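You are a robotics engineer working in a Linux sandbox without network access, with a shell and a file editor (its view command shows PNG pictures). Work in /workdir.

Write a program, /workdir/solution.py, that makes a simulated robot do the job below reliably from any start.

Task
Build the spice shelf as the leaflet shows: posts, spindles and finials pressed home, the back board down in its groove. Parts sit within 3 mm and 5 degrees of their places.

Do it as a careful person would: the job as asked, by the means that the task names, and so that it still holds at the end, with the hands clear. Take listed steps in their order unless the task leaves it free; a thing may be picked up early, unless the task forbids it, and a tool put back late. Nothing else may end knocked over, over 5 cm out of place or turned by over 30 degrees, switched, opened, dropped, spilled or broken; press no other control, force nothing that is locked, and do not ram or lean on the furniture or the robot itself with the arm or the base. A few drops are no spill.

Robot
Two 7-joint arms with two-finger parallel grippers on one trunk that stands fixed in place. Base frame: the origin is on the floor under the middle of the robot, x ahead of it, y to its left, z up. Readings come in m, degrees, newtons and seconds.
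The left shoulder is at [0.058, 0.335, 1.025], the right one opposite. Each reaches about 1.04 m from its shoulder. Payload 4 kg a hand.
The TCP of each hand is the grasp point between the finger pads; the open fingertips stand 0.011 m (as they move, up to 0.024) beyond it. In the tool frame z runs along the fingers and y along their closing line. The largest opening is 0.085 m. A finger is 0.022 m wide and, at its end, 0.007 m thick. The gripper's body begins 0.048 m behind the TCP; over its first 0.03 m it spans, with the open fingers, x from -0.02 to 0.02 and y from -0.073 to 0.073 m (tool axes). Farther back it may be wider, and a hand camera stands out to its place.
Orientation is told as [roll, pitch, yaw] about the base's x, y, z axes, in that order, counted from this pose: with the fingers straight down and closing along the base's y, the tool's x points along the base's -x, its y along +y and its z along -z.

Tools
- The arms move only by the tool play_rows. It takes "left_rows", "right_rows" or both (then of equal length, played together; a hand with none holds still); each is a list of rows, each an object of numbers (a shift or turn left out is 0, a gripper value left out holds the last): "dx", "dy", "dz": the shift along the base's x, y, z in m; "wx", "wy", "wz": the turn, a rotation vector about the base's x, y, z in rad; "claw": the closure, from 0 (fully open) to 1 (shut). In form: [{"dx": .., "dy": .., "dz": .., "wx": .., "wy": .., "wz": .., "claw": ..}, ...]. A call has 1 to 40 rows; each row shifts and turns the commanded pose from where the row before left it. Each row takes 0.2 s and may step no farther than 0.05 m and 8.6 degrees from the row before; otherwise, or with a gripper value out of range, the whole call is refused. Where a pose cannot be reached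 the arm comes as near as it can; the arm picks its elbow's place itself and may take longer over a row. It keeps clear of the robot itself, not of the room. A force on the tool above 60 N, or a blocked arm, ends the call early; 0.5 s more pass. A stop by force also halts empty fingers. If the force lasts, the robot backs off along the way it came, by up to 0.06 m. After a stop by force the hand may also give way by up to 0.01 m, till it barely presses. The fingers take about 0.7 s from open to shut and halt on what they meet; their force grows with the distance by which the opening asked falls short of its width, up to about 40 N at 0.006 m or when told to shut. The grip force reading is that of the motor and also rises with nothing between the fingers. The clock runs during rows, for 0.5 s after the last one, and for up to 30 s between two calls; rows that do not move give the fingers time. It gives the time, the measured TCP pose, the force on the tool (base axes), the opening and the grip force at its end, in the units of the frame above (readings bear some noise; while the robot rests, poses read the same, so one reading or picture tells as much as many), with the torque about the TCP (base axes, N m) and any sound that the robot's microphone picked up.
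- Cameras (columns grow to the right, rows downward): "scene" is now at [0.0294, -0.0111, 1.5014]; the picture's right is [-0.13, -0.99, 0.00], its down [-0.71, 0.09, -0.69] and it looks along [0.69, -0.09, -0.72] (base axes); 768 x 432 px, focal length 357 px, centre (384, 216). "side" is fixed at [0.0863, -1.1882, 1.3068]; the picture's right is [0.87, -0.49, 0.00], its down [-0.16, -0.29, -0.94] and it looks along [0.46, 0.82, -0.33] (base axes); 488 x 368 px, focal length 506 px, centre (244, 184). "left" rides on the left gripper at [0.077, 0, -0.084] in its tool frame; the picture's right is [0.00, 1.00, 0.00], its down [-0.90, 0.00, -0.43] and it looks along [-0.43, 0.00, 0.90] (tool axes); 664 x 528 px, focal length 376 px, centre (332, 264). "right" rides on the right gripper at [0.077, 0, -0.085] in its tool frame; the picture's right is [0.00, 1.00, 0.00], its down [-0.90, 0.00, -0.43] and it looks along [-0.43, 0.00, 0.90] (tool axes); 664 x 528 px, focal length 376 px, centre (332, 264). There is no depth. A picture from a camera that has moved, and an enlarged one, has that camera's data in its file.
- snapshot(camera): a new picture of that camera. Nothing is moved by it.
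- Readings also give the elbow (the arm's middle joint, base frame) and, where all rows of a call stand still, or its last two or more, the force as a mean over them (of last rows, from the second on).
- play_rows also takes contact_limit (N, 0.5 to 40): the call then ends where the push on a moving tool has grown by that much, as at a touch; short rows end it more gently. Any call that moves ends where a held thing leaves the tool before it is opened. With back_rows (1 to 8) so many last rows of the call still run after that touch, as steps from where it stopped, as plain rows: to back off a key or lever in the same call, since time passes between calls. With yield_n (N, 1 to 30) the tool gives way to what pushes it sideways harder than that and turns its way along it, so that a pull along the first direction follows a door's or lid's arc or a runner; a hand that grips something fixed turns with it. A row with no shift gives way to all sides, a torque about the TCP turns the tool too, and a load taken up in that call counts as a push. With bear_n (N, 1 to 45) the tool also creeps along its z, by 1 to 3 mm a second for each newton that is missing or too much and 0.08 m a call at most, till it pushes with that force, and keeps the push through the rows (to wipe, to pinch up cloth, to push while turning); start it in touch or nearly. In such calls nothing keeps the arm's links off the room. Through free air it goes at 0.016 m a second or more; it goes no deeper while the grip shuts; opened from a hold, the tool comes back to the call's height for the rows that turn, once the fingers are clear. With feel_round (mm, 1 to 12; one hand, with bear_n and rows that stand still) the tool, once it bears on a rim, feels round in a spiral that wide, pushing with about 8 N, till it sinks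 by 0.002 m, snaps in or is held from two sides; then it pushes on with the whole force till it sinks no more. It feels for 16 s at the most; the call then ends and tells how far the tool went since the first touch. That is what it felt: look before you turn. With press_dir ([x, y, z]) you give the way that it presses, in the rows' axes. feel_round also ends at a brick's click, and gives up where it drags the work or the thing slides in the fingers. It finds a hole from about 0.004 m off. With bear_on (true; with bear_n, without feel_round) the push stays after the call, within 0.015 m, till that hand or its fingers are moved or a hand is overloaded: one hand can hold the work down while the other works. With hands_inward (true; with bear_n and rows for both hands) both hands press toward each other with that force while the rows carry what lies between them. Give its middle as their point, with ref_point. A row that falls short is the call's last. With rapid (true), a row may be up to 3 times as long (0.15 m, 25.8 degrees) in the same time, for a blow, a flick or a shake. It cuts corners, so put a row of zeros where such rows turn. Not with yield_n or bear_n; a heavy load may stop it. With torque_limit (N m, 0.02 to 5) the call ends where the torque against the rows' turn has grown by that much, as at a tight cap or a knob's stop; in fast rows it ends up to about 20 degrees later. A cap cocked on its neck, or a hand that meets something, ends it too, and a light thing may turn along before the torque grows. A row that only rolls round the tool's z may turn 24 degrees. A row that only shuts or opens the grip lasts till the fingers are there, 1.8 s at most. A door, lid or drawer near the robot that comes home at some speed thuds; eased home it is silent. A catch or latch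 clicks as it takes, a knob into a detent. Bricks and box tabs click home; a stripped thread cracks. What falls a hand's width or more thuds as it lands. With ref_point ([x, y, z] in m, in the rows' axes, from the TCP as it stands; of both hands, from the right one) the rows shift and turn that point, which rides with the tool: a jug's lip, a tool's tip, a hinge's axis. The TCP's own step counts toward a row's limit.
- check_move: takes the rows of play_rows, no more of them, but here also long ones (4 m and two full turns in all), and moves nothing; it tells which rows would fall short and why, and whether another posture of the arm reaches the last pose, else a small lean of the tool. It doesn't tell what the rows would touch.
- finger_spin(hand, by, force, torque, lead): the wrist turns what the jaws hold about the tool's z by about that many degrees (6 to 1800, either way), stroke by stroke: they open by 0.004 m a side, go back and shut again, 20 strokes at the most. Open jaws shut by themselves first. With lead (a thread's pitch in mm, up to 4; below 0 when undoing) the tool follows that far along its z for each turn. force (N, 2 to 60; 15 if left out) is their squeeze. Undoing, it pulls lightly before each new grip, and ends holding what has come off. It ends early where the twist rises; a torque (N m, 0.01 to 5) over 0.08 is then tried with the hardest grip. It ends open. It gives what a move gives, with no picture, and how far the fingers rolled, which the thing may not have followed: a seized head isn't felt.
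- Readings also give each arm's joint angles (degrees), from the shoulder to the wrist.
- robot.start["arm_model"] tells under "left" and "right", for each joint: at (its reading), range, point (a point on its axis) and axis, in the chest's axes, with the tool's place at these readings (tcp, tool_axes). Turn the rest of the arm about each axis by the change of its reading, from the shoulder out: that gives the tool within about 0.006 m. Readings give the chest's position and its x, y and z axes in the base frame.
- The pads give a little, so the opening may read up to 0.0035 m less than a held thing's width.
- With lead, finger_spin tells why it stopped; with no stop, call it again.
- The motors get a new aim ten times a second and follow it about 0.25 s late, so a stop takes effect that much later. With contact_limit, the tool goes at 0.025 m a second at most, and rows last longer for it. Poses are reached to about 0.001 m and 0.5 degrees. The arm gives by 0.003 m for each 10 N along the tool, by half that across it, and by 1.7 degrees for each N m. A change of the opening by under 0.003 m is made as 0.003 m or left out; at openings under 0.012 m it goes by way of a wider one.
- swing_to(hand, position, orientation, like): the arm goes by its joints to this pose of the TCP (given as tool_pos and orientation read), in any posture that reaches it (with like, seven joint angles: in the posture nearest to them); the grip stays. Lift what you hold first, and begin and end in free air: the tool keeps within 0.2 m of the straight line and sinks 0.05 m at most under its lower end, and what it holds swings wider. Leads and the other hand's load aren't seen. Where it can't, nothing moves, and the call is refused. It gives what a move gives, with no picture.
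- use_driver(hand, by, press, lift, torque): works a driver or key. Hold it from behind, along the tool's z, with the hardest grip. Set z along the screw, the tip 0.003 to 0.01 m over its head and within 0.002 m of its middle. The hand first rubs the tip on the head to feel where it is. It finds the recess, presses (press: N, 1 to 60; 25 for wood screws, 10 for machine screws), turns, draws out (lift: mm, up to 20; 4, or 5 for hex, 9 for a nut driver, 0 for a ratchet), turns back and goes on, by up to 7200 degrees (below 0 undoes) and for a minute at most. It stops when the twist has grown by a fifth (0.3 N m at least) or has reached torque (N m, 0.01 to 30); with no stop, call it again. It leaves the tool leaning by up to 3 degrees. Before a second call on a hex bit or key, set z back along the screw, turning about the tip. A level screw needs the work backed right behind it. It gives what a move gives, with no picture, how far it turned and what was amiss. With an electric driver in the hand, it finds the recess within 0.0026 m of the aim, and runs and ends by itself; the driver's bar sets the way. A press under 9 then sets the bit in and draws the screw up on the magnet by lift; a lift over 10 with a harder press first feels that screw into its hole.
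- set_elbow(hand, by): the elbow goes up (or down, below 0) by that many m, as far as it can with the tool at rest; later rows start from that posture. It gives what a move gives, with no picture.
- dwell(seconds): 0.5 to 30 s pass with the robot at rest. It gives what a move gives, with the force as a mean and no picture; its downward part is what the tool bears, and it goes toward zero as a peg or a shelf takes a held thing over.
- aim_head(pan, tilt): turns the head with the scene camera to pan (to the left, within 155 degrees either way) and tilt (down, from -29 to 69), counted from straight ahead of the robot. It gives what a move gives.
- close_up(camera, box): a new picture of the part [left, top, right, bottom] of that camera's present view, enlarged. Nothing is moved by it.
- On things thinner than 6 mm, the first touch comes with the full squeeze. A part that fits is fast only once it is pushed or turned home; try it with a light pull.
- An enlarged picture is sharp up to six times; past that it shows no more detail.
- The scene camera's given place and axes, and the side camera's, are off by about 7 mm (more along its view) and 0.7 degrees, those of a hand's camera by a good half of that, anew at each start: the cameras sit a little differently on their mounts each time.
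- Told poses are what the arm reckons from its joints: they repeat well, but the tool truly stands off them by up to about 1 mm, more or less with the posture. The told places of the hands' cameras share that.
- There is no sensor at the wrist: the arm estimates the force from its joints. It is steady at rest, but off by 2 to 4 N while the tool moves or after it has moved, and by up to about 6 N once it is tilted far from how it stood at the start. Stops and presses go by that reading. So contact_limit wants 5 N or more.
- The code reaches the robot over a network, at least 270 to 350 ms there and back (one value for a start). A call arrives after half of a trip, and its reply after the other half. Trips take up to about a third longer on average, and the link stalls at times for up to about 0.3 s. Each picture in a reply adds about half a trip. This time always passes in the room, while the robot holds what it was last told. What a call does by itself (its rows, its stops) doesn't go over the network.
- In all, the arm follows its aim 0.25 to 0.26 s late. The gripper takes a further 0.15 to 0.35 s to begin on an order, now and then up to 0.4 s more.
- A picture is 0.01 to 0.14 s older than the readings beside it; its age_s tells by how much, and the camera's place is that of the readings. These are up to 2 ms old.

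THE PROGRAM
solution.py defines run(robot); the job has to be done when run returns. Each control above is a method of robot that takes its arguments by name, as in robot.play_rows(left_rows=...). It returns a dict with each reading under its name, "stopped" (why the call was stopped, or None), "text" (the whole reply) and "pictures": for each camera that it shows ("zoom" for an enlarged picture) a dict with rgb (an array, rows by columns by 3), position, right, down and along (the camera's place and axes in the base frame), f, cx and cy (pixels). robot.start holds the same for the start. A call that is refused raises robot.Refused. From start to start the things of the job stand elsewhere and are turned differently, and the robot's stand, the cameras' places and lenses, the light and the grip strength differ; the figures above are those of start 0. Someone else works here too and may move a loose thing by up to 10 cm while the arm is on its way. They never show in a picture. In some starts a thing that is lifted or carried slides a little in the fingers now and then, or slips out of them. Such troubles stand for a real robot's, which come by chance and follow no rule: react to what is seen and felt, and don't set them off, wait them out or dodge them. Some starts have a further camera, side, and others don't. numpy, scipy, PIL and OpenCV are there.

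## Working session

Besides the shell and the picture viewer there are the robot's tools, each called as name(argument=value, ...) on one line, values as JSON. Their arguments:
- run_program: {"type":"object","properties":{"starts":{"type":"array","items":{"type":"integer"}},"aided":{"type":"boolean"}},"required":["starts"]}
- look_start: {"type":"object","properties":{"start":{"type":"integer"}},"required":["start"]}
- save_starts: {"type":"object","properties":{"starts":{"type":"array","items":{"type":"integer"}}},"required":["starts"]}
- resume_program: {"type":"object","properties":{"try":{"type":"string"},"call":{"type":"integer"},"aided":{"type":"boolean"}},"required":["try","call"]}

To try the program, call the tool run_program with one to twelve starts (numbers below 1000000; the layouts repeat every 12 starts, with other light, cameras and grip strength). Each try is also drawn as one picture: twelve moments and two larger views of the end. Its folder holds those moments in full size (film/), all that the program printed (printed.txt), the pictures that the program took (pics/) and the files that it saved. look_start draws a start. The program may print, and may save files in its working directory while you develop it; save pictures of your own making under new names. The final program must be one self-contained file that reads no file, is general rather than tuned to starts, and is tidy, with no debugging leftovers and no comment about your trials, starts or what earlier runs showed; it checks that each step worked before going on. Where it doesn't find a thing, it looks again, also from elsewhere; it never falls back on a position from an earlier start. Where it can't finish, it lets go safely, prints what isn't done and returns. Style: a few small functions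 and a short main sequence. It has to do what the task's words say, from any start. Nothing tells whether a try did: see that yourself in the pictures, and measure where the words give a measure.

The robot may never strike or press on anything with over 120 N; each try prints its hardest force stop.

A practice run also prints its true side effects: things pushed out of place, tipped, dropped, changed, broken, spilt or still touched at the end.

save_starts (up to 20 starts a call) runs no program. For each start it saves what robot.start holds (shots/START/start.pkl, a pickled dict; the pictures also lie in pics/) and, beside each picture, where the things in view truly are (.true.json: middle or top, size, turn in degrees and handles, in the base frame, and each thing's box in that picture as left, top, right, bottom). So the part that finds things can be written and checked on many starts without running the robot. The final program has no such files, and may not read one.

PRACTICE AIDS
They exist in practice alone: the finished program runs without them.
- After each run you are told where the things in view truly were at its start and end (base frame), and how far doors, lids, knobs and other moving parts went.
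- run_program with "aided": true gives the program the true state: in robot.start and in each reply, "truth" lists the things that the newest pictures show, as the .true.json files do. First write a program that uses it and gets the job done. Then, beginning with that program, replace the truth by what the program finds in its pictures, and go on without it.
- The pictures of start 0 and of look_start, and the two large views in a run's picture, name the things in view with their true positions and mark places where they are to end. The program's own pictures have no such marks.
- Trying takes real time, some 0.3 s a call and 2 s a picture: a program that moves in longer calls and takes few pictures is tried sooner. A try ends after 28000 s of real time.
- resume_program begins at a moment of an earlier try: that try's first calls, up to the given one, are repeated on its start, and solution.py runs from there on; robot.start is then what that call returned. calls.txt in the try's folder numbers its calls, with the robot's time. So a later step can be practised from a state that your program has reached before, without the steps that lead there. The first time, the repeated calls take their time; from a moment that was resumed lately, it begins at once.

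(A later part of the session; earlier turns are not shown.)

run_program(starts=[200,201,202,203,204,205,206,207,208,209,210,211], aided=true)

```text
start 200: the program ran to its end; ended at 619 s after 316 calls; force stops 0; side effects: none; picture: runs/017_start200/film.png
truly, at the start (base frame, m): gallery rail middle [0.605, -0.08, 0.77], turned -90.0 degrees; arched back board middle [0.825, -0.08, 0.796], turned -90.0 degrees; turned spindle middle [0.675, 0.29, 0.786], turned -90.0 degrees; turned spindle middle [0.675, 0.244, 0.786], turned -90.0 degrees; turned spindle middle [0.675, 0.198, 0.786], turned -90.0 degrees; turned spindle middle [0.675, 0.152, 0.786], turned -90.0 degrees; turned spindle middle [0.75, 0.267, 0.786], turned -90.0 degrees; turned spindle middle [0.75, 0.221, 0.786], turned -90.0 degrees; turned spindle middle [0.75, 0.175, 0.786], turned -90.0 degrees; corner post middle [0.84, -0.38, 0.762], turned 162.0 degrees; brass finial middle [0.597, -0.281, 0.763], turned -70.0 degrees; corner post middle [0.807, -0.411, 0.762], turned -127.0 degrees; brass finial middle [0.705, -0.315, 0.763], turned -178.0 degrees
truly, at the end (base frame, m): gallery rail middle [0.678, -0.08, 0.821], turned -90.0 degrees; arched back board middle [0.754, -0.079, 0.804], turned -90.0 degrees; turned spindle middle [0.678, 0.001, 0.793], turned -130.0 degrees; turned spindle middle [0.678, -0.079, 0.793], turned -160.0 degrees; turned spindle middle [0.678, -0.159, 0.793], turned -152.0 degrees; turned spindle middle [0.678, -0.199, 0.793], turned 180.0 degrees; turned spindle middle [0.678, 0.041, 0.793], turned -149.0 degrees; turned spindle middle [0.678, -0.039, 0.793], turned -160.0 degrees; turned spindle middle [0.678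, -0.119, 0.793], turned -149.0 degrees; corner post middle [0.678, 0.083, 0.799], turned 175.0 degrees; brass finial middle [0.678, 0.083, 0.839], turned -46.0 degrees; corner post middle [0.678, -0.241, 0.799], turned -116.0 degrees; brass finial middle [0.678, -0.241, 0.839], turned -170.0 degrees

start 201: the program ran to its end; ended at 653 s after 322 calls; force stops 0; side effects: none; picture: runs/017_start201/film.png
truly, at the start (base frame, m): gallery rail middle [0.605, -0.03, 0.77], turned -90.0 degrees; arched back board middle [0.825, -0.03, 0.796], turned -90.0 degrees; turned spindle middle [0.675, 0.34, 0.786], turned -90.0 degrees; turned spindle middle [0.675, 0.294, 0.786], turned -90.0 degrees; turned spindle middle [0.675, 0.248, 0.786], turned -90.0 degrees; turned spindle middle [0.675, 0.202, 0.786], turned -90.0 degrees; turned spindle middle [0.75, 0.317, 0.786], turned -90.0 degrees; turned spindle middle [0.75, 0.271, 0.786], turned -90.0 degrees; turned spindle middle [0.75, 0.225, 0.786], turned -90.0 degrees; corner post middle [0.815, -0.225, 0.762], turned 169.0 degrees; brass finial middle [0.521, -0.019, 0.75], turned -111.0 degrees; corner post middle [0.782, -0.35, 0.762], turned -146.0 degrees; brass finial middle [0.67, -0.36, 0.763], turned -90.0 degrees; oak shelf board middle [0.715, -0.03, 0.761], turned -90.0 degrees; shelf kit board middle [0.715, -0.03, 0.756], turned -90.0 degrees
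truly, at the end (base frame, m): gallery rail middle [0.677, -0.03, 0.821], turned -90.0 degrees; arched back board middle [0.753, -0.029, 0.804], turned -90.0 degrees; turned spindle middle [0.677, 0.051, 0.793], turned -150.0 degrees; turned spindle middle [0.677, -0.029, 0.793], turned -160.0 degrees; turned spindle middle [0.677, -0.109, 0.793], turned -153.0 degrees; turned spindle middle [0.677, -0.149, 0.793], turned 177.0 degrees; turned spindle middle [0.677, 0.091, 0.793], turned -160.0 degrees; turned spindle middle [0.677, 0.011, 0.793], turned -160.0 degrees; turned spindle middle [0.677, -0.069, 0.793], turned -160.0 degrees; corner post middle [0.677, 0.133, 0.799], turned -68.0 degrees; brass finial middle [0.677, 0.133, 0.839], turned -168.0 degrees; corner post middle [0.677, -0.191, 0.799], turned 145.0 degrees; brass finial middle [0.677, -0.191, 0.839], turned -76.0 degrees

start 202: the program ran to its end; ended at 603 s after 311 calls; force stops 0; side effects: none; picture: runs/017_start202/film.png
truly, at the start (base frame, m): gallery rail middle [0.605, -0.03, 0.77], turned -90.0 degrees; arched back board middle [0.825, -0.03, 0.796], turned -90.0 degrees; turned spindle middle [0.675, 0.34, 0.786], turned -90.0 degrees; turned spindle middle [0.675, 0.294, 0.786], turned -90.0 degrees; turned spindle middle [0.675, 0.248, 0.786], turned -90.0 degrees; turned spindle middle [0.675, 0.202, 0.786], turned -90.0 degrees; turned spindle middle [0.75, 0.317, 0.786], turned -90.0 degrees; turned spindle middle [0.75, 0.271, 0.786], turned -90.0 degrees; turned spindle middle [0.75, 0.225, 0.786], turned -90.0 degrees; corner post middle [0.739, -0.259, 0.762], turned 30.0 degrees; brass finial middle [0.576, -0.281, 0.763], turned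 103.0 degrees; corner post middle [0.814, -0.345, 0.762], turned 154.0 degrees; brass finial middle [0.633, -0.299, 0.763], turned -27.0 degrees; oak shelf board middle [0.715, -0.03, 0.761], turned -90.0 degrees; shelf kit board middle [0.715, -0.03, 0.756], turned -90.0 degrees
truly, at the end (base frame, m): gallery rail middle [0.678, -0.029, 0.821], turned -90.0 degrees; arched back board middle [0.754, -0.029, 0.804], turned -90.0 degrees; turned spindle middle [0.678, 0.051, 0.793], turned -150.0 degrees; turned spindle middle [0.678, -0.029, 0.793], turned -148.0 degrees; turned spindle middle [0.678, -0.109, 0.793], turned -152.0 degrees; turned spindle middle [0.678, -0.149, 0.793], turned -180.0 degrees; turned spindle middle [0.678, 0.091, 0.793], turned 179.0 degrees; turned spindle middle [0.678, 0.011, 0.793], turned -161.0 degrees; turned spindle middle [0.678, -0.069, 0.793], turned -161.0 degrees; corner post middle [0.677, 0.133, 0.799], turned -152.0 degrees; brass finial middle [0.677, 0.133, 0.839], turned 147.0 degrees; corner post middle [0.678, -0.191, 0.799], turned -7.0 degrees; brass finial middle [0.678, -0.191, 0.839], turned -22.0 degrees

start 203: the program ran to its end; ended at 724 s after 355 calls; force stops 0; side effects: none; picture: runs/017_start203/film.png
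truly, at the start (base frame, m): gallery rail middle [0.605, -0.03, 0.77], turned -90.0 degrees; arched back board middle [0.825, -0.03, 0.796], turned -90.0 degrees; turned spindle middle [0.675, 0.34, 0.786], turned -90.0 degrees; turned spindle middle [0.675, 0.294, 0.786], turned -90.0 degrees; turned spindle middle [0.675, 0.248, 0.786], turned -90.0 degrees; turned spindle middle [0.675, 0.202, 0.786], turned -90.0 degrees; turned spindle middle [0.75, 0.317, 0.786], turned -90.0 degrees; turned spindle middle [0.75, 0.271, 0.786], turned -90.0 degrees; turned spindle middle [0.75, 0.225, 0.786], turned -90.0 degrees; corner post middle [0.798, -0.221, 0.762], turned -112.0 degrees; brass finial middle [0.597, -0.288, 0.763], turned 7.0 degrees; corner post middle [0.768, -0.416, 0.762], turned 6.0 degrees; brass finial middle [0.619, -0.242, 0.763], turned -147.0 degrees; oak shelf board middle [0.715, -0.03, 0.761], turned -90.0 degrees; shelf kit board middle [0.715, -0.03, 0.756], turned -90.0 degrees
truly, at the end (base frame, m): gallery rail middle [0.678, -0.03, 0.821], turned -90.0 degrees; arched back board middle [0.754, -0.029, 0.804], turned -90.0 degrees; turned spindle middle [0.678, 0.051, 0.793], turned -150.0 degrees; turned spindle middle [0.678, -0.029, 0.793], turned -159.0 degrees; turned spindle middle [0.678, -0.109, 0.793], turned -152.0 degrees; turned spindle middle [0.678, -0.149, 0.793], turned 177.0 degrees; turned spindle middle [0.678, 0.091, 0.793], turned -160.0 degrees; turned spindle middle [0.678, 0.011, 0.793], turned -160.0 degrees; turned spindle middle [0.678, -0.069, 0.793], turned -160.0 degrees; corner post middle [0.678, 0.133, 0.799], turned -68.0 degrees; brass finial middle [0.678, -0.191, 0.839], turned 13.0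 degrees; corner post middle [0.678, -0.191, 0.799], turned 129.0 degrees; brass finial middle [0.678, 0.133, 0.839], turned -117.0 degrees

start 204: the program ran to its end; ended at 625 s after 303 calls; force stops 0; side effects: none; picture: runs/017_start204/film.png
truly, at the start (base frame, m): gallery rail middle [0.605, -0.13, 0.77], turned -90.0 degrees; arched back board middle [0.825, -0.13, 0.796], turned -90.0 degrees; turned spindle middle [0.675, 0.24, 0.786], turned -90.0 degrees; turned spindle middle [0.675, 0.194, 0.786], turned -90.0 degrees; turned spindle middle [0.675, 0.148, 0.786], turned -90.0 degrees; turned spindle middle [0.675, 0.102, 0.786], turned -90.0 degrees; turned spindle middle [0.75, 0.217, 0.786], turned -90.0 degrees; turned spindle middle [0.75, 0.171, 0.786], turned -90.0 degrees; turned spindle middle [0.75, 0.125, 0.786], turned -90.0 degrees; corner post middle [0.77, -0.358, 0.762], turned 177.0 degrees; brass finial middle [0.685, -0.37, 0.763], turned -143.0 degrees; corner post middle [0.825, -0.482, 0.762], turned -111.0 degrees; brass finial middle [0.511, -0.237, 0.75], turned 35.0 degrees; oak shelf board middle [0.715, -0.13, 0.761], turned -90.0 degrees; shelf kit board middle [0.715, -0.13, 0.756], turned -90.0 degrees
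truly, at the end (base frame, m): gallery rail middle [0.678, -0.13, 0.821], turned -90.0 degrees; arched back board middle [0.753, -0.129, 0.804], turned -90.0 degrees; turned spindle middle [0.677, -0.05, 0.793], turned -117.0 degrees; turned spindle middle [0.677, -0.13, 0.793], turned -153.0 degrees; turned spindle middle [0.678, -0.21, 0.793], turned -150.0 degrees; turned spindle middle [0.678, -0.25, 0.793], turned -179.0 degrees; turned spindle middle [0.677, -0.01, 0.793], turned -147.0 degrees; turned spindle middle [0.677, -0.09, 0.793], turned -151.0 degrees; turned spindle middle [0.678, -0.17, 0.793], turned -139.0 degrees; corner post middle [0.677, 0.032, 0.799], turned -82.0 degrees; brass finial middle [0.678, -0.292, 0.839], turned -146.0 degrees; corner post middle [0.678, -0.292, 0.799], turned -104.0 degrees; brass finial middle [0.677, 0.032, 0.839], turned 126.0 degrees
truly, parts that move: laser bracket slides from 0 (shut) to 160 (open) mm: -0 at the start, -0 to -0 on the way, -0 at the end

start 205: the program ran to its end; ended at 571 s after 296 calls; force stops 0; side effects: none; picture: runs/017_start205/film.png
truly, at the start (base frame, m): gallery rail middle [0.605, -0.03, 0.77], turned -90.0 degrees; arched back board middle [0.825, -0.03, 0.796], turned -90.0 degrees; turned spindle middle [0.675, 0.34, 0.786], turned -90.0 degrees; turned spindle middle [0.675, 0.294, 0.786], turned -90.0 degrees; turned spindle middle [0.675, 0.248, 0.786], turned -90.0 degrees; turned spindle middle [0.675, 0.202, 0.786], turned -90.0 degrees; turned spindle middle [0.75, 0.317, 0.786], turned -90.0 degrees; turned spindle middle [0.75, 0.271, 0.786], turned -90.0 degrees; turned spindle middle [0.75, 0.225, 0.786], turned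 -90.0 degrees; corner post middle [0.788, -0.261, 0.762], turned -67.0 degrees; brass finial middle [0.58, -0.295, 0.763], turned -64.0 degrees; corner post middle [0.831, -0.405, 0.762], turned 158.0 degrees; brass finial middle [0.73, -0.253, 0.763], turned 152.0 degrees; lettered mug middle [0.44, 0.995, 0.978], turned -38.0 degrees; water bottle middle [0.581, 1.014, 1.046], turned 20.0 degrees; oak shelf board middle [0.715, -0.03, 0.761], turned -90.0 degrees
truly, at the end (base frame, m): gallery rail middle [0.678, -0.03, 0.821], turned -90.0 degrees; arched back board middle [0.754, -0.029, 0.804], turned -90.0 degrees; turned spindle middle [0.678, 0.05, 0.793], turned -150.0 degrees; turned spindle middle [0.678, -0.03, 0.793], turned -160.0 degrees; turned spindle middle [0.678, -0.11, 0.793], turned -151.0 degrees; turned spindle middle [0.678, -0.15, 0.793], turned -180.0 degrees; turned spindle middle [0.678, 0.09, 0.793], turned -161.0 degrees; turned spindle middle [0.678, 0.01, 0.793], turned -159.0 degrees; turned spindle middle [0.678, -0.07, 0.793], turned -161.0 degrees; corner post middle [0.678, 0.132, 0.799], turned -51.0 degrees; brass finial middle [0.678, 0.132, 0.839], turned -33.0 degrees; corner post middle [0.678, -0.192, 0.799], turned 112.0 degrees; brass finial middle [0.678, -0.192, 0.839], turned -152.0 degrees
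truly, parts that move: laser bracket slides from 0 (shut) to 160 (open) mm: -0 at the start, -0 to -0 on the way, -0 at the end

start 206: the program ran to its end; ended at 171 s after 77 calls; force stops 0; side effects: none; picture: runs/017_start206/film.png
truly, at the start (base frame, m): gallery rail middle [0.605, -0.03, 0.77], turned -90.0 degrees; arched back board middle [0.825, -0.03, 0.796], turned -90.0 degrees; turned spindle middle [0.675, 0.34, 0.786], turned -90.0 degrees; turned spindle middle [0.675, 0.294, 0.786], turned -90.0 degrees; turned spindle middle [0.675, 0.248, 0.786], turned -90.0 degrees; turned spindle middle [0.675, 0.202, 0.786], turned -90.0 degrees; turned spindle middle [0.75, 0.317, 0.786], turned -90.0 degrees; turned spindle middle [0.75, 0.271, 0.786], turned -90.0 degrees; turned spindle middle [0.75, 0.225, 0.786], turned -90.0 degrees; corner post middle [0.737, -0.248, 0.762], turned 45.0 degrees; brass finial middle [0.517, -0.315, 0.75], turned -88.0 degrees; corner post middle [0.773, -0.434, 0.762], turned 141.0 degrees; brass finial middle [0.613, -0.292, 0.763], turned -148.0 degrees; oak shelf board middle [0.715, -0.03, 0.761], turned -90.0 degrees; shelf kit board middle [0.715, -0.03, 0.756], turned -90.0 degrees
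truly, at the end (base frame, m): gallery rail middle [0.605, -0.03, 0.77], turned -90.0 degrees; arched back board middle [0.825, -0.03, 0.796], turned -90.0 degrees; turned spindle middle [0.675, 0.34, 0.786], turned -90.0 degrees; turned spindle middle [0.675, 0.294, 0.786], turned -90.0 degrees; turned spindle middle [0.675, 0.248, 0.786], turned -90.0 degrees; turned spindle middle [0.675, 0.202, 0.786], turned -90.0 degrees; turned spindle middle [0.75, 0.317, 0.786], turned -90.0 degrees; turned spindle middle [0.75, 0.271, 0.786], turned -90.0 degrees; turned spindle middle [0.75, 0.225, 0.786], turned -90.0 degrees; corner post middle [0.677, 0.133, 0.799], turned 88.0 degrees; brass finial middle [0.517, -0.315, 0.75], turned -88.0 degrees; corner post middle [0.775, -0.424, 0.762], turned 79.0 degrees; brass finial middle [0.613, -0.292, 0.763], turned -148.0 degrees; shelf kit board middle [0.715, -0.03, 0.756], turned -90.0 degrees; oak shelf board middle [0.715, -0.029, 0.761], turned -90.0 degrees; spice shelf leaflet middle [0.994, -0.119, 0.873], turned -91.0 degrees

start 207: the program ran to its end; ended at 809 s after 363 calls; force stops 0; side effects: none; picture: runs/017_start207/film.png
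truly, at the start (base frame, m): gallery rail middle [0.605, -0.03, 0.77], turned -90.0 degrees; arched back board middle [0.825, -0.03, 0.796], turned -90.0 degrees; turned spindle middle [0.675, 0.34, 0.786], turned -90.0 degrees; turned spindle middle [0.675, 0.294, 0.786], turned -90.0 degrees; turned spindle middle [0.675, 0.248, 0.786], turned -90.0 degrees; turned spindle middle [0.675, 0.202, 0.786], turned -90.0 degrees; turned spindle middle [0.75, 0.317, 0.786], turned -90.0 degrees; turned spindle middle [0.75, 0.271, 0.786], turned -90.0 degrees; turned spindle middle [0.75, 0.225, 0.786], turned -90.0 degrees; corner post middle [0.773, -0.259, 0.762], turned 31.0 degrees; brass finial middle [0.592, -0.266, 0.763], turned -162.0 degrees; corner post middle [0.788, -0.389, 0.762], turned 91.0 degrees; brass finial middle [0.703, -0.298, 0.763], turned 18.0 degrees; water bottle middle [0.581, 1.014, 1.046], turned 20.0 degrees; oak shelf board middle [0.715, -0.03, 0.761], turned -90.0 degrees; water bottle cap middle [0.581, 1.014, 1.168], turned 20.0 degrees
truly, at the end (base frame, m): gallery rail middle [0.604, -0.03, 0.77], turned -89.0 degrees; arched back board middle [0.825, -0.03, 0.796], turned -90.0 degrees; turned spindle middle [0.632, 0.059, 0.758], turned -122.0 degrees; turned spindle middle [0.678, -0.03, 0.793], turned -160.0 degrees; turned spindle middle [0.678, -0.11, 0.793], turned -152.0 degrees; turned spindle middle [0.678, -0.15, 0.793], turned 178.0 degrees; turned spindle middle [0.75, 0.317, 0.786], turned -90.0 degrees; turned spindle middle [0.678, 0.01, 0.793], turned -160.0 degrees; turned spindle middle [0.678, -0.07, 0.793], turned -161.0 degrees; corner post middle [0.678, 0.132, 0.799], turned -154.0 degrees;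 brass finial middle [0.592, -0.266, 0.763], turned -162.0 degrees; corner post middle [0.678, -0.192, 0.799], turned 174.0 degrees; brass finial middle [0.703, -0.298, 0.763], turned 18.0 degrees

start 208: the program ran to its end; ended at 284 s after 117 calls; force stops 0; side effects: none; picture: runs/017_start208/film.png
truly, at the start (base frame, m): gallery rail middle [0.605, -0.03, 0.77], turned -90.0 degrees; arched back board middle [0.825, -0.03, 0.796], turned -90.0 degrees; turned spindle middle [0.675, 0.34, 0.786], turned -90.0 degrees; turned spindle middle [0.675, 0.294, 0.786], turned -90.0 degrees; turned spindle middle [0.675, 0.248, 0.786], turned -90.0 degrees; turned spindle middle [0.675, 0.202, 0.786], turned -90.0 degrees; turned spindle middle [0.75, 0.317, 0.786], turned -90.0 degrees; turned spindle middle [0.75, 0.271, 0.786], turned -90.0 degrees; turned spindle middle [0.75, 0.225, 0.786], turned -90.0 degrees; corner post middle [0.842, -0.239, 0.762], turned 142.0 degrees; brass finial middle [0.514, -0.22, 0.75], turned 90.0 degrees; corner post middle [0.785, -0.429, 0.762], turned 4.0 degrees; brass finial middle [0.646, -0.257, 0.763], turned 108.0 degrees; oak shelf board middle [0.715, -0.03, 0.761], turned -90.0 degrees; shelf kit board middle [0.715, -0.03, 0.756], turned -90.0 degrees
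truly, at the end (base frame, m): gallery rail middle [0.605, -0.03, 0.77], turned -90.0 degrees; arched back board middle [0.825, -0.03, 0.796], turned -90.0 degrees; turned spindle middle [0.675, 0.34, 0.786], turned -90.0 degrees; turned spindle middle [0.675, 0.294, 0.786], turned -90.0 degrees; turned spindle middle [0.675, 0.248, 0.786], turned -90.0 degrees; turned spindle middle [0.675, 0.202, 0.786], turned -90.0 degrees; turned spindle middle [0.75, 0.317, 0.786], turned -90.0 degrees; turned spindle middle [0.75, 0.271, 0.786], turned -90.0 degrees; turned spindle middle [0.75, 0.225, 0.786], turned -90.0 degrees; corner post middle [0.676, 0.131, 0.8], turned 145.0 degrees; brass finial middle [0.514, -0.22, 0.75], turned 90.0 degrees; corner post middle [0.787, -0.431, 0.762], turned -35.0 degrees; brass finial middle [0.646, -0.257, 0.763], turned 108.0 degrees; shelf kit board middle [0.715, -0.03, 0.756], turned -90.0 degrees; oak shelf board middle [0.715, -0.031, 0.761], turned -90.0 degrees; spice shelf leaflet middle [1.011, -0.03, 0.873], turned -90.0 degrees

start 209: the program ran to its end; ended at 522 s after 263 calls; force stops 0; side effects: none; picture: runs/017_start209/film.png
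truly, at the start (base frame, m): gallery rail middle [0.52, 0.406, 0.77], turned -45.0 degrees; arched back board middle [0.675, 0.562, 0.796], turned -45.0 degrees; turned spindle middle [0.308, 0.718, 0.786], turned -45.0 degrees; turned spindle middle [0.34, 0.685, 0.786], turned -45.0 degrees; turned spindle middle [0.373, 0.653, 0.786], turned -45.0 degrees; turned spindle middle [0.405, 0.62, 0.786], turned -45.0 degrees; turned spindle middle [0.377, 0.754, 0.786], turned -45.0 degrees; turned spindle middle [0.41, 0.722, 0.786], turned -45.0 degrees; turned spindle middle [0.442, 0.689, 0.786], turned -45.0 degrees; corner post middle [0.856, 0.369, 0.762], turned 122.0 degrees; brass finial middle [0.692, 0.235, 0.763], turned 135.0 degrees; corner post middle [0.905, 0.345, 0.762], turned -154.0 degrees; brass finial middle [0.718, 0.315, 0.763], turned 54.0 degrees; oak shelf board middle [0.598, 0.484, 0.761], turned -45.0 degrees; shelf kit board middle [0.598, 0.484, 0.756], turned -45.0 degrees
truly, at the end (base frame, m): gallery rail middle [0.572, 0.458, 0.821], turned -45.0 degrees; arched back board middle [0.624, 0.512, 0.804], turned -45.0 degrees; turned spindle middle [0.514, 0.514, 0.793], turned -118.0 degrees; turned spindle middle [0.571, 0.458, 0.793], turned -148.0 degrees; turned spindle middle [0.628, 0.401, 0.793], turned -148.0 degrees; turned spindle middle [0.656, 0.373, 0.793], turned -65.0 degrees; turned spindle middle [0.486, 0.542, 0.793], turned -118.0 degrees; turned spindle middle [0.542, 0.486, 0.793], turned -150.0 degrees; turned spindle middle [0.599, 0.43, 0.793], turned -62.0 degrees; corner post middle [0.456, 0.572, 0.799], turned 10.0 degrees; brass finial middle [0.686, 0.344, 0.839], turned 152.0 degrees; corner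 post middle [0.686, 0.344, 0.799], turned -69.0 degrees; brass finial middle [0.456, 0.572, 0.839], turned 143.0 degrees; oak shelf board middle [0.598, 0.485, 0.761], turned -45.0 degrees; shelf kit board middle [0.598, 0.484, 0.756], turned -45.0 degrees

start 210: the program ran to its end; ended at 616 s after 310 calls; force stops 0; side effects: none; picture: runs/017_start210/film.png
truly, at the start (base frame, m): gallery rail middle [0.605, 0.02, 0.77], turned -90.0 degrees; arched back board middle [0.825, 0.02, 0.796], turned -90.0 degrees; turned spindle middle [0.675, 0.39, 0.786], turned -90.0 degrees; turned spindle middle [0.675, 0.344, 0.786], turned -90.0 degrees; turned spindle middle [0.675, 0.298, 0.786], turned -90.0 degrees; turned spindle middle [0.675, 0.252, 0.786], turned -90.0 degrees; turned spindle middle [0.75, 0.367, 0.786], turned -90.0 degrees; turned spindle middle [0.75, 0.321, 0.786], turned -90.0 degrees; turned spindle middle [0.75, 0.275, 0.786], turned -90.0 degrees; corner post middle [0.84, -0.182, 0.762], turned -32.0 degrees; brass finial middle [0.584, -0.2, 0.763], turned -177.0 degrees; corner post middle [0.761, -0.362, 0.762], turned 52.0 degrees; brass finial middle [0.622, -0.21, 0.763], turned 71.0 degrees; oak shelf board middle [0.715, 0.02, 0.761], turned -90.0 degrees; shelf kit board middle [0.715, 0.02, 0.756], turned -90.0 degrees
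truly, at the end (base frame, m): gallery rail middle [0.678, 0.02, 0.821], turned -90.0 degrees; arched back board middle [0.753, 0.021, 0.804], turned -90.0 degrees; turned spindle middle [0.677, 0.1, 0.793], turned -163.0 degrees; turned spindle middle [0.677, 0.02, 0.793], turned -161.0 degrees; turned spindle middle [0.678, -0.06, 0.793], turned -159.0 degrees; turned spindle middle [0.678, -0.1, 0.793], turned -143.0 degrees; turned spindle middle [0.677, 0.14, 0.793], turned -160.0 degrees; turned spindle middle [0.677, 0.06, 0.793], turned -160.0 degrees; turned spindle middle [0.678, -0.02, 0.793], turned -160.0 degrees; corner post middle [0.677, 0.182, 0.799], turned -154.0 degrees; brass finial middle [0.677, 0.182, 0.839], turned -146.0 degrees; corner post middle [0.678, -0.142, 0.799], turned 78.0 degrees; brass finial middle [0.678, -0.142, 0.839], turned 82.0 degrees

start 211: the program ran to its end; ended at 554 s after 286 calls; force stops 0; side effects: none; picture: runs/017_start211/film.png
truly, at the start (base frame, m): gallery rail middle [0.52, 0.406, 0.77], turned -45.0 degrees; arched back board middle [0.675, 0.562, 0.796], turned -45.0 degrees; turned spindle middle [0.308, 0.718, 0.786], turned -45.0 degrees; turned spindle middle [0.34, 0.685, 0.786], turned -45.0 degrees; turned spindle middle [0.373, 0.653, 0.786], turned -45.0 degrees; turned spindle middle [0.405, 0.62, 0.786], turned -45.0 degrees; turned spindle middle [0.377, 0.754, 0.786], turned -45.0 degrees; turned spindle middle [0.41, 0.722, 0.786], turned -45.0 degrees; turned spindle middle [0.442, 0.689, 0.786], turned -45.0 degrees; corner post middle [0.845, 0.38, 0.762], turned -149.0 degrees; brass finial middle [0.695, 0.269, 0.763], turned 133.0 degrees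; corner post middle [0.926, 0.263, 0.762], turned -149.0 degrees; brass finial middle [0.691, 0.21, 0.763], turned -1.0 degrees; oak shelf board middle [0.598, 0.484, 0.761], turned -45.0 degrees; shelf kit board middle [0.598, 0.484, 0.756], turned -45.0 degrees; spice shelf leaflet middle [0.828, 0.658, 0.873], turned -38.0 degrees
truly, at the end (base frame, m): gallery rail middle [0.571, 0.458, 0.821], turned -45.0 degrees; arched back board middle [0.624, 0.512, 0.804], turned -45.0 degrees; turned spindle middle [0.514, 0.514, 0.793], turned -119.0 degrees; turned spindle middle [0.571, 0.458, 0.793], turned -147.0 degrees; turned spindle middle [0.628, 0.401, 0.793], turned -146.0 degrees; turned spindle middle [0.656, 0.373, 0.793], turned -62.0 degrees; turned spindle middle [0.486, 0.543, 0.793], turned -117.0 degrees; turned spindle middle [0.543, 0.486, 0.793], turned -147.0 degrees; turned spindle middle [0.599, 0.43, 0.793], turned -63.0 degrees; corner post middle [0.456, 0.572, 0.799], turned -20.0 degrees; brass finial middle [0.456, 0.572, 0.84], turned 179.0 degrees; corner post middle [0.686, 0.344, 0.799], turned -143.0 degrees; brass finial middle [0.686, 0.344, 0.839], turned 12.0 degrees; oak shelf board middle [0.598, 0.485, 0.761], turned -45.0 degrees; shelf kit board middle [0.598, 0.484, 0.756], turned -45.0 degrees
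```

```bash
cd /workdir; for s in 206 208 207; do echo == $s; ./lg.sh runs/017_start$s | cut -c1-420 | head -30; done
```

```text
== 206

pr relay 8.9 [17 -219 -8] [0.99 0.1 0]
pr 4.3 [-100 -200 -8] [-0.76 -0.65 0];shift [6.7 -7.7 0] [-0 -0 -0.2]
pr 4.1 [-93 -208 -8] [-0.76 -0.65 0];play r t 111.7 p [-45.6 165.2 65.5] F [-0.9 -2.5 -2.8] w 19.6 right hand out of reach, approached as far as the arm can: row 2 (row 2: the arm would meet the other arm; short by 0.008 m and 0.0 degree;touch [2.7 -0 8.8];feel r t 121.0 p [-56.2 169.9 38.6] F [-1.1 -1.8 -0.5] w 19.3 [-0.0048, 0.0022, -0.0087] stopped in row 10 : sank;SNAP;play r t 131.7 p [-54.8 168.5 44] F [-0.5 -0
pr 3.2 [63 -405 -8] [-0.98 0.18 0];play r t 133.8 p [-54.6 168.6 44] F [-0.4 -0.7 -2.5] w 31.6 right hand out of reach, approached as far as the arm can: row 1 (row 1: the arm would meet the other arm; short by 0.02 m and 0.0 degrees);SEEN 13 post False [58 -404 -8] err [-4 -10 0] 0;play r t 135.4 p [-54.6 168.6 44] F [-0.5 -0.7 -2.5] w 31.6 right hand out of reach, approached as far as the arm can: row 1 (row 1: the
== 208

pr 4.1 [130 -206 -8] [-0.68 -0.74 0];play r t 95.4 p [-34.6 151.1 118.4] F [-1.3 0.2 0.1] w 19.6 right hand out of reach, approached as far as the arm can: row 27 (row 27: the arm would meet the other arm; short by 0.014 m and 4.0 degree;follow [1.7 -0.7] -0.03;play r t 97.0 p [-37.2 152.9 115.6] F [-0.5 0.4 -0.1] w 19.6 right hand out of reach, approached as far as the arm can: row 2 (row 2: the arm would meet the o
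pl 0.6 [-38 162 24];play r t 147.5 p [-49.8 166.1 56.7] F [-2.3 -0.4 0.7] w 30.7 right hand out of reach, approached as far as the arm can: row 1 (row 1: the arm would meet the other arm; short by 0.017 m and 0.0 degrees;play l t 150.8 p [-237.3 307.3 256.2] F [-0.2 -0.2 -0.3] w 0.0 left hand out of reach, approached as far as the arm can: row 3 (row 3: the arm would meet the other arm; short by 0.01 m and 0.0 degree
pl 0.4 [-38 161 24]
pl 0.4 [-39 162 24];SEEN 23 post None [70 -400 -8] err [-2 0 0] 1;SEEN 24 post None [70 -400 -8] err [-3 1 0] 1;play l t 203.3 p [-189.3 124.4 172.7] F [-3.2 0.6 -0.2] w 85.1 left hand out of reach, approached as far as the arm can: row 10 (row 10: the arm would meet the other arm; short by 0.029 m and 2.0 degr;play l t 215.5 p [-130 208.8 172.6] F [-1.7 -0.1 1] w 85.1 left hand out of reach, approached as far as the
pr relay 7.0 [67 -404 -8] [0.55 0.84 0];play r t 241.2 p [-50.7 159.9 48.1] F [-2.1 2.1 -2.9] w 30.7 right hand out of reach, approached as far as the arm can: row 2 (row 2: the arm would meet the other arm; short by 0.029 m and 6.0 degrees;play r t 242.9 p [-50.8 159.9 48] F [-2.1 2.1 -2.7] w 30.7 right hand out of reach, approached as far as the arm can: row 2 (row 2: the arm would meet the other arm; short by 0.02
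== 207

pr relay 6.6 [53 -229 -8] [1 -0.03 0]
pr 3.1 [-80 -300 -8] [-0.01 1 0];SNAP
pr relay 6.7 [69 -362 -8] [0.78 0.62 0]
pr 3.2 [-70 -370 -8] [0.11 0.99 0];SNAP
sr 1.2 [-40 232 16];SNAP
sr 1.3 [-40 278 16];SNAP
sl 1.3 [35 255 16];SNAP
sl 0.7 [-40 324 16];SNAP
sl 0.7 [35 301 16];SNAP
sl 0.6 [-40 370 16];pressed [0.5 -0.6 -2.5] False
sl 0.8 [-38 80 22];SEEN 34 spindle False [-38 80 22] err [-1 40 -0] 0;SEEN 35 spindle False [-38 80 22] err [-1 40 -0] 0
sl DRAG 2.7 [-79 86 -5] [0.86 -0.42 0.28]
sl DRAG 2.7 [-79 86 -5] [0.87 -0.41 0.28]
sl DRAG 2.8 [-79 88 -5] [0.85 -0.45 0.28]
sl DRAG 2.8 [-79 88 -5] [0.85 -0.45 0.27]
sl DRAG 2.2 [-78 90 -5] [0.83 -0.49 0.28]
sl DRAG 2.2 [-77 91 -5] [0.82 -0.49 0.28];SEEN 48 spindle None [-78 84 1] err [1 -1 6] 46
sr relay 11.6 [-79 85 1] [0.78 -0.38 -0.49];shift [-1.3 0.8 -6.2] [-19.7 -40.4 0.2]
sl DRAG 2.6 [-80 85 -5] [0.87 -0.42 0.27]
sl DRAG 2.6 [-80 85 -5] [0.87 -0.42 0.27]
sl DRAG 2.7 [-80 88 -5] [0.85 -0.46 0.27]
sl DRAG 2.7 [-80 88 -5] [0.85 -0.46 0.27]
sl DRAG 1.9 [-78 91 -5] [0.81 -0.51 0.27]
sl DRAG 1.9 [-78 91 -5] [0.82 -0.51 0.28]
sr relay 12.6 [-81 86 -5] [0.84 -0.47 0.28];SEEN 62 spindle True [-80 85 1] err [0 -1 7] 45;shift [0.6 -1.1 5.8] [20.1 40 4.8]
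sr relay 11.5 [-81 85 1] [0.8 -0.36 -0.48];SEEN 63 spindle True [-81 86 -11] err [-0 -0 -5] 16;shift [-0.7 1 -12.1] [-12.9 -25.5 -5.3]
sl DRAG 4.4 [-81 86 -11] [0.87 -0.49 0];SEEN 64 spindle False [-81 86 -11] err [-0 -1 -5] 16;SEEN 65 spindle True [-80 85 -11] err [0 -1 -5] 16
sl DRAG 4.4 [-81 86 -11] [0.88 -0.48 0];SEEN 67 spindle None [-82 84 1] err [1 -1 13] 29
sr relay 11.8 [-83 84 1] [0.73 -0.49 -0.48];shift [-1.8 0.4 -12.1] [-15.5 -24 1.4]
```

```bash
cd /workdir && for s in 200 201 202 203 204 205 209 210 211; do echo == $s; ./lg.sh runs/017_start$s | grep -v -E "^[a-z]+ [0-9.]+ \[[^]]*\]( \[[^]]*\])?;SNAP$" | grep -v -E "^[a-z]+ relay [0-9.]+ \[[^]]*\]( \[[^]]*\])?$" | cut -c1-300 ; done
```

```text
== 200

pr relay 7.4 [89 -326 -8] [0.39 -0.92 0];shift [-9.8 -4.8 0] [0 0 -0]
pr 3.2 [-80 -300 -8] [0.08 1 0];shift [-4.7 0.6 0] [0 0 -0.1];SNAP
rl 1.1 [-110 0 0];rail holes 6;rail holes 2;in hand [0.1 0.1 0.3] [0.05 -0 -0.03];pressed [0.4 -0.4 -0.9] False
fl 2.2 [-118 -201 -7];pressed [0.8 -0.4 -2.5] False
fl 0.5 [-38 162 68];tamp [-0.5 0.2 2];tamped [0.9 0.6 1] True
fr 1.7 [-10 -235 -7];pressed [0.7 0.2 -3.4] False
fr 0.3 [-38 -162 68];tamp [0.2 0.3 1.8];tamped [0.5 0.1 0.9] True;board [109.2 0.1 -18] [0 0 -0.14];lean 6.75
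br 4.6 [109 0 22] [-0.12 0 0.99];flat [0.6 0.7 0.1];wall 0.9;depth [38.4 1.9 -10.3] [0.4 -0.31 -0.29];The shelf is built.
== 201

pr 3.2 [-70 -230 -8] [-0.13 0.99 0];shift [8.8 0.8 0] [-0 -0 -0.2]
sr 1.3 [-40 278 16];touch [0.3 0.2 7.4];feel r t 277.2 p [-44.5 -78.9 32.3] F [1.9 5.8 5.6] w 12.4 [-0.0011, -0.0014, -0.0001];follow [-1.7 -0.9] 0.05;SNAP
sl 0.7 [-40 324 16];touch [-0.3 -0.6 7.5];feel l t 359.0 p [-40.5 1.8 33.7] F [-0.2 -0.9 1.7] w 12.7 [-0.0008, 0.0007, -0.0061] stopped in row 10 : sank;SNAP
rl 0.9 [-110 0 0];rail holes 6;rail holes 2;in hand [0 0.2 -0.1] [-0.23 -0.29 -0.08];pressed [0 -0.3 0.1] False
fr 7.6 [-194 11 -20] [0.76 -0.65 0];shift [0.6 0.8 0] [-0 -0 3];SNAP
fr 1.2 [-45 -330 -7];SNAP;board [108.9 0.9 -18] [0 0 -0.08];lean 6.5
br 7.6 [108 1 22] [-0.11 0 0.99];flat [0.3 0.5 -0.2];wall 2.4;depth [38.4 2.5 -10] [0.3 -0.15 -0.16];The shelf is built.
== 202

pr 3.1 [-90 -210 -8] [-0.16 0.99 0]
pr 3.1 [-91 -211 -8] [-0.16 0.99 0];touch [0.2 0.4 7.4];feel r t 123.2 p [-53.2 149.9 36.6] F [2.2 -0.2 1.7] w 19.2 [-0.0016, -0.0006, -0.0061] stopped in row 10 : sank;SNAP
pr 3.2 [103 -318 -8] [-0.88 0.48 0];shift [4.5 8.5 0] [-0 0 0.1]
sl 1.3 [35 255 16];touch [0 -0 6.7];feel l t 270.2 p [-40.7 -39.6 33.7] F [-0.2 0.9 0.7] w 12.7 [-0.0016, -0.0006, -0.0063] stopped in row 10 : sank;SNAP
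sl 0.7 [-40 324 16];DROP t 295.8 p [-41.8 321.7 93.5] left the tool
sl 0.7 [35 347 16];touch [-0.5 -0.1 5.4];feel l t 435.0 p [-39.6 124.6 32.1] F [1.6 -0 1.6] w 12.7 [-0.0011, 0.0029, 0.0001] stopped in row 10 : sank;SNAP
rl 1.0 [-110 0 0];rail holes 4;rail holes 2;in hand [0 0.1 -0.2] [-0.06 0 0.24];pressed [0.4 -0.3 -0.2] False
fr 1.7 [-82 -269 -7];SNAP;board [109.8 -0.5 -18] [0 0 -0.04];lean 7.0
br 7.6 [109 -0 22] [-0.12 0 0.99];flat [0.6 0.4 -0.3];wall 1.0;depth [38.7 0.8 -10.1] [0.2 -0 -0.13];The shelf is built.
== 203

pr 3.2 [-70 -370 -8] [0.11 0.99 0];shift [15.1 -0.9 0] [0 -0 0.4]
pr 3.2 [-55 -371 -8] [0.1 0.99 0];touch [0.2 0.8 8.5];feel r t 134.1 p [-55.1 148 34] F [6.3 -3.3 9.5] w 19.2 [-0.0031, -0.0026, -0.0027];touch [0.7 -0.4 7.4];feel r t 159.2 p [-58.8 147.1 32.8] F [2.3 0.6 4.3] w 18.7 [-0.0068, -0.0024, -0.0095];pressed [-6.2 -2.7 -2.8] False
pr 3.2 [-55 -370 -8] [0.1 1 0];shift [0.1 6.5 0] [0 0 0.7]
pr relay 6.5 [48 -385 -8] [0.97 -0.23 0];shift [4.3 10 0] [-0 -0 -0.1]
pr 3.2 [-70 -370 -8] [0.11 0.99 0];shift [3.9 0 0] [-0 0 0.6];SNAP
rl 0.9 [-110 0 0];rail holes 5;rail holes 2;in hand [0 -0.2 -0.1] [0.08 0 -0.06];pressed [0.2 0.7 -0.4] False
fl 2.2 [-96 -212 -7];pressed [0.1 -0.3 -4.7] False
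fl 0.3 [-38 162 68];tamp [0.9 -0.6 2.1];tamped [0 -0.6 0.9] True
fr 1.7 [-118 -258 -7];pressed [0.5 0.4 -3.2] False
fr 0.3 [-38 -162 68];tamp [0.8 -0.3 1.7];tamped [-0.2 0 0.4] True;board [109.2 0.2 -18] [0 0 -0.02];lean 7.0
br 7.7 [109 0 22] [-0.12 0 0.99];flat [0.6 0.9 -0.3];wall 1.3;depth [38.1 1.4 -10.1] [0 -0.15 0.03];The shelf is built.
== 204

pr relay 7.3 [107 -348 -8] [0.51 -0.86 0];shift [-8.4 -4.8 0] [-0 0 -0.3]
pr 3.2 [-90 -340 -8] [-0.23 -0.97 0];shift [-4.2 0.2 0] [0 0 0.5];touch [1.1 -0.4 7.3];feel r t 185.4 p [-53.9 -155.4 36.2] F [3.7 -0.8 7] w 18.7 [-0.0008, -0.0021, -0.0006];SNAP
sl 1.2 [-40 370 16];SEEN 37 spindle True [-37 370 16] err [0 -0 7] 0;shift [2.6 0.1 0] [0 0 0];SNAP
sl 0.7 [35 347 16];SEEN 40 spindle True [37 347 16] err [0 0 7] 0;touch [0 0.9 6.9];feel l t 441.3 p [-40.1 121.5 34.5] F [0.9 -1.7 -0.4] w 12.4 [-0.0016, -0.0004, -0.0059] stopped in row 10 : sank;SNAP;follow [-1.1 1.5] 0.13
rr 1.3 [-110 0 0];rail holes 7;rail holes 4;in hand [0 0.3 0.7] [0.25 0.2 0.28];pressed [0.2 -0.4 -0.7] False
fr 1.2 [-30 -240 -7];SNAP;board [109.3 0.4 -18] [0 0 -0.18];lean 6.5
br 3.8 [108 0 22] [-0.11 0 0.99];flat [0.9 -0.2 -0.3];wall 2.1;depth [37.6 1.7 -9.9] [0 0.49 0.02];The shelf is built.
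== 205

pr 3.2 [-80 -220 -8] [-0.15 0.99 0];shift [15.1 1.8 0] [0 0 0.3]
pr 6.7 [116 -380 -8] [-0.11 0.99 0];shift [-8 0.4 0] [0 -0 -0]
sl 0.7 [-40 324 16];touch [-0.4 0.1 6.6];feel l t 296.2 p [-40.5 1.8 33.7] F [0.7 2.4 0.9] w 12.8 [-0.0001, 0.0001, -0.0059] stopped in row 10 : sank;SNAP
sl 0.7 [35 347 16];touch [0.2 0.4 6.6];feel l t 400.1 p [-40.2 121.3 33.6] F [-0.4 2.6 -0.2] w 12.8 [-0.0018, -0.0004, -0.006] stopped in row 10 : sank;SNAP
rl 1.0 [-110 0 0];rail holes 6;rail holes 2;in hand [0 -0.2 0.2] [0.03 -0.19 -0.13];pressed [0.3 -0.2 -0.4] False
fr 1.8 [15 -223 -7];SNAP;board [109.2 0.7 -18] [0 0 -0.09];lean 7.250000000000001
br 7.7 [109 1 22] [-0.13 0 0.99];flat [-0.1 -0 -0.5];wall 2.0;depth [37.9 2.1 -10.1] [0.3 -0.23 0.09];The shelf is built.
== 209

pl 3.3 [124 -318 -8] [-0.96 0.29 0];shift [1.8 2.6 0] [-0 -0 0.2];SNAP
rl 0.7 [-110 0 0];rail holes 6;rail holes 3;in hand [0.1 0.1 -0.1] [0.06 0 -0.19];pressed [0.2 -0.3 0.3] False
fl 1.2 [-110 -243 -7];SNAP;board [109.1 0.7 -18] [0 0 -0.07];lean 0.0
bl 0.2 [109 1 21];flat [0.4 -0 -0.3];wall 2.3;depth [36.9 2.3 -9.7] [-0.1 0.2 0.15];The shelf is built.
== 210

pr 3.1 [-80 -300 -8] [-0.1 1 0];follow [-2.1 0.6] 0.03;touch [0.7 0.1 9.3];feel r t 116.3 p [-54 146.7 37.3] F [0.4 1.3 1.6] w 18.9 [-0.0026, -0.0034, -0.008] stopped in row 10 : sank;SNAP
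pr relay 7.9 [41 -382 -8] [0.99 0.16 0];shift [0.3 9.5 0] [-0 0 0.1]
pr 3.2 [-70 -370 -8] [0.02 1 0];shift [-8 0.7 0] [0 -0 0.1]
sl 0.7 [-40 278 16];touch [0.5 -0.3 7.1];feel l t 274.5 p [-39.2 -76.9 32.9] F [-0 -0.6 1.4] w 12.8 [0.0, 0.0019, -0.0002] stopped in row 10 : sank;SNAP
rl 0.8 [-110 0 0];rail holes 5;rail holes 2;in hand [0 0.2 -0.1] [0.24 -0.1 0.37];pressed [0.5 0.1 -0.3] False
fr 1.7 [-93 -230 -7];SNAP;board [109 0.5 -18] [0 0 -0.07];lean 7.499999999999999
bl 8.3 [109 0 22] [-0.13 0 0.99];flat [1.4 0.2 -0.4];wall 2.6;depth [37.4 1.7 -9.9] [-0.2 -0.08 0.16];The shelf is built.
== 211
follow [1.5 0.9] 0.01
pl 3.0 [-80 -300 -8] [-1 -0.1 0];follow [-1.9 -0.8] 0.11;SNAP
pl 3.3 [78 -394 -8] [-0.29 0.96 0];shift [-8.4 -3 0] [-0 0 -0.2]
sl 0.6 [-40 324 16];shift [-2.5 -0.2 0] [0 0 0];SNAP
sl 0.6 [35 301 16];touch [-0.4 0.5 6.8];feel l t 291.4 p [-40.7 43.2 33.6] F [-0.2 -0.2 0.4] w 12.5 [-0.0036, 0.0002, 0.0001] stopped in row 10 : sank;SNAP
sl 0.6 [-40 370 16];shift [-2.7 0.1 0] [0 0 0];follow [-1.6 1.4] 0.01;touch [0.5 0.1 6.6];feel l t 339.7 p [-36.5 79.5 33.5] F [0.6 0.2 5.6] w 12.5 [0.0004, 0.0003, -0.0001];SNAP
rl 0.7 [-110 0 0];rail holes 7;rail holes 4;in hand [0.1 0.4 -0.8] [0.33 -0.3 -0.03];pressed [0.3 -0.9 0.7] False
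fl 1.2 [-128 -260 -7];follow [1.7 0.2] -0.01;pressed [0.2 0.1 -3] False
fl 0.3 [-38 -162 68];SEEN 45 finial True [-39 -161 68] err [-1 2 -2] 0;tamp [0.3 0.5 2.5];tamped [0.3 0.2 1.4] True;board [109.1 -0.2 -18] [0 0 -0.19];lean 0.0
bl 0.2 [109 -0 21];flat [0.6 -0.1 -0];wall 1.0;depth [37 0.7 -10] [-0.2 0.4 0.11];The shelf is built.
```

```bash
cd /workdir && grep -n "PLAN spindle" runs/017_start207/log.txt | head -8; awk '/PLAN spindle left direct.*-40. 370/,/view 35/' runs/017_start207/log.txt | cut -c1-250 | head -50
```

```text
153:PLAN spindle right direct w14 cost 1.2 part [-40. 232.  16.] [0. 0. 1.] 
186:PLAN spindle right direct w14 cost 1.3 part [-40. 278.  16.] [0. 0. 1.] 
221:PLAN spindle left direct w14 cost 1.3 part [ 35. 255.  16.] [0. 0. 1.] 
257:PLAN spindle left direct w14 cost 0.7 part [-40. 324.  16.] [0. 0. 1.] 
292:PLAN spindle left direct w14 cost 0.7 part [ 35. 301.  16.] [0. 0. 1.] 
327:PLAN spindle left direct w14 cost 0.6 part [-40. 370.  16.] [0. 0. 1.] 
362:PLAN spindle left direct w0 cost 0.8 part [-38.  80.  22.] [0. 0. 1.] 
391:PLAN spindle left DRAG w0 cost 2.7 part [-79.  86.  -5.] [ 0.86 -0.42  0.28] 
PLAN spindle left direct w14 cost 0.6 part [-40. 370.  16.] [0. 0. 1.] 
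   pick p[-40 370  27] tilt 0 az 0 cam az 0 z 0.0 | place p[-38  80  33] tilt 0 az 0 cam az -60 z 0.0 | hold [ 0.   0.  41.7]
    grip l t 365.0 p [-39.6  41.2  73.5] off [-0.1  0.1 -0.2] [ 0.1  0.1 -0. ] F [ 0.7 -1.  -1.5] w 24.5 q [ 19  57 -19  56  16  58   5]
    play l t 369.1 p [-39.8 370.2  76. ] off [ 0.2  0.2 -0.7] [-0.   0.1  0. ] F [ 0.7 -0.7 -0.2] w 24.5 q [ -6  52 -11  62   9  66  -4]
    view 31 | spindle [-40 370  16] tilt 0
      q spindle [-40.4 369.6  15.8] [0. 0. 1.] 0.84 0.51
  shift [-0.4 -0.4  0. ] [0. 0. 0.]
    play l t 371.3 p [-40.  370.3  57. ] off [0.3 0.7 0.3] [-0.   0.1  0. ] F [-0.1 -0.3 -0.9] w 24.5 q [ -6  54 -10  64   9  64  -5]
    play l t 373.7 p [-40.1 369.6  26.7] off [ 0.2 -0.   0. ] [-0.   0.1  0. ] F [ 0.  -0.6  0.4] w 24.5 q [ -6  56 -10  65  10  60  -5]
    grip l t 375.2 p [-40.1 369.6  26.9] off [0.  0.  0.2] [0. 0. 0.] F [-0.1 -0.7  0.4] w 12.8 q [ -6  56 -10  65  10  60  -5]
  took 12.8 [-0.2  0.  41.9]
    view 32 | spindle [-40 370  17] tilt 0
    play l t 380.7 p [-53.3 105.1  58. ] off [-0.4 -0.7  0.1] [ 0.1 -0.2  0.1] F [ 1.7 -1.3  0.4] w 12.8 q [ 15  60 -22  51  20  72  27]
    view 33 | spindle [-53 106  48] tilt 0 | post [-37 162  29] tilt 0
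  holes 2
  follow [ 0.2 -0.2] 0.0
  inhand 33 [-1  0  0] tilt 0
    play l t 383.1 p [-37.8  80.1  50.2] off [0.  0.3 0.3] [-0.1  0.1  0.1] F [ 0.4  0.  -0.2] w 12.8 q [ 18  65 -22  42  20  76  27]
    play l t 385.2 p [-37.8  79.6  34.2] off [ 0.  -0.2  9.3] [-0.1  0.1  0.1] F [ 0.1 -0.3  0.5] w 12.8 q [ 18  66 -21  42  20  74  27] stopped in row 2 (left hand): the force on the tool changed by as much as was asked; the commanded pose now lies 
  touch [ 0.  -0.2  1.3]
      push [0. 0. 0.] [-37.8  79.6   3.8] [0. 0. 0.]
    play l t 386.6 p [-37.7  79.5  34.1] off [ 0.1 -0.1  2.9] [-0.  0. -0.] F [-1.1  0.4  4.3] w 12.8 q [ 18  66 -21  42  20  74  27]
      push [-1.2  0.7  3.8] [-37.7  79.5   3.7] [-0.1  0.1 -2.9]
    play l t 388.1 p [-37.7  79.5  34. ] off [ 0.5 -0.3  5.8] [ 0.1 -0.1 -0. ] F [-2.8  1.1  8.2] w 12.8 q [ 18  66 -21  42  20  74  27]
      push [-2.9  1.4  7.7] [-37.7  79.5   3.6] [-0.5  0.3 -5.8]
    play l t 389.6 p [-37.8  79.6  34. ] off [ 1.2 -0.6  8.8] [-0.1 -0.2  0. ] F [-2.3  0.6 11.2] w 12.8 q [ 18  66 -21  43  20  74  27]
      push [-2.4  0.9 10.7] [-37.8  79.6   3.6] [-1.2  0.6 -8.8]
    play l t 391.1 p [-37.9  79.6  33.8] off [ 1.9 -0.9 11.6] [-0.1 -0.4  0. ] F [-2.3  0.8 14.2] w 12.8 q [ 18  66 -21  44  20  73  27]
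      push [-2.4  1.1 13.7] [-37.9  79.6   3.4] [ -1.9   0.9 -11.6]
    play l t 392.5 p [-37.3  79.1  30.1] off [ 3.2 -1.7 10.9] [-0.3 -0.6  0. ] F [ 0.2 -0.7 12.9] w 12.8 q [ 18  66 -21  44  20  72  27]
      push [ 0.1 -0.4 12.4] [-37.3  79.1  -0.3] [ -3.2   1.7 -10.9]
    play l t 394.0 p [-37.3  79.2  30.4] off [-0.   0.1  0.3] [ 0.  -0.   0.1] F [-0.2 -0.1  2. ] w 12.8 q [ 18  66 -21  44  20  72  27]
  pressed [ 0.5 -0.6 -2.5] False
    grip l t 395.5 p [-36.8  79.3  29.9] off [ 0.5  0.1 -0.5] [-0.   0.  -0.1] F [ 0.3 -0.1 -0.5] w 24.5 q [ 18  66 -21  44  20  72  27]
    play l t 397.4 p [-36.5  78.6  74.4] off [ 0.3 -0.7 -0.5] [0. 0. 0.] F [ 0.8 -0.9 -1.1] w 24.5 q [ 18  63 -21  41  20  78  28]
PLAN spindle left direct w0 cost 0.8 part [-38.  80.  22.] [0. 0. 1.] 
   pick p[-38  80  78] tilt 0 az 0 cam az -0 z 0.0 | place p[-38  80  78] tilt 0 az 0 cam az -0 z 0.0 | hold [ 0.  0. 87.]
    grip l t 398.9 p [-36.4  78.8  74.1] off [ 0.1  0.2 -0.3] [0. 0. 0.] F [ 0.7 -0.9 -1. ] w 6.0 q [ 18  63 -21  41  20  78  28]
    play l t 402.2 p [-38.1  80.4 127.6] off [-0.1  0.4 -0.4] [-0.  -0.2 -0.1] F [-0.7 -1.1 -1. ] w 6.0 q [ 21  60 -11  35  10  85 -28]
    view 34 | spindle [-40  80  77] tilt 1
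  holes 1
  follow [-0.2  0. ] 0.0
      q spindle [-64.3  79.   21.8] [0. 0. 1.] 0.77 0.19
  SEEN 34 spindle False [-38.  80.  22.] err [-1. 40. -0.] 0
    play l t 405.9 p [-67.1  93.  152.5] off [ 0.2 -0.4 -0.2] [-0.   0.2  0.3] F [ 0.1 -1.9 -1.1] w 6.0 q [ 14  37 -18  85  19  36 -15]
    grip l t 408.0 p [-67.   93.5 152.7] off [0.1 0.5 0.2] [ 0.  -0.  -0.2] F [-0.6 -1.9 -0.7] w 85.2 q [ 14  37 -18  85  19  36 -14]
    view 35
```

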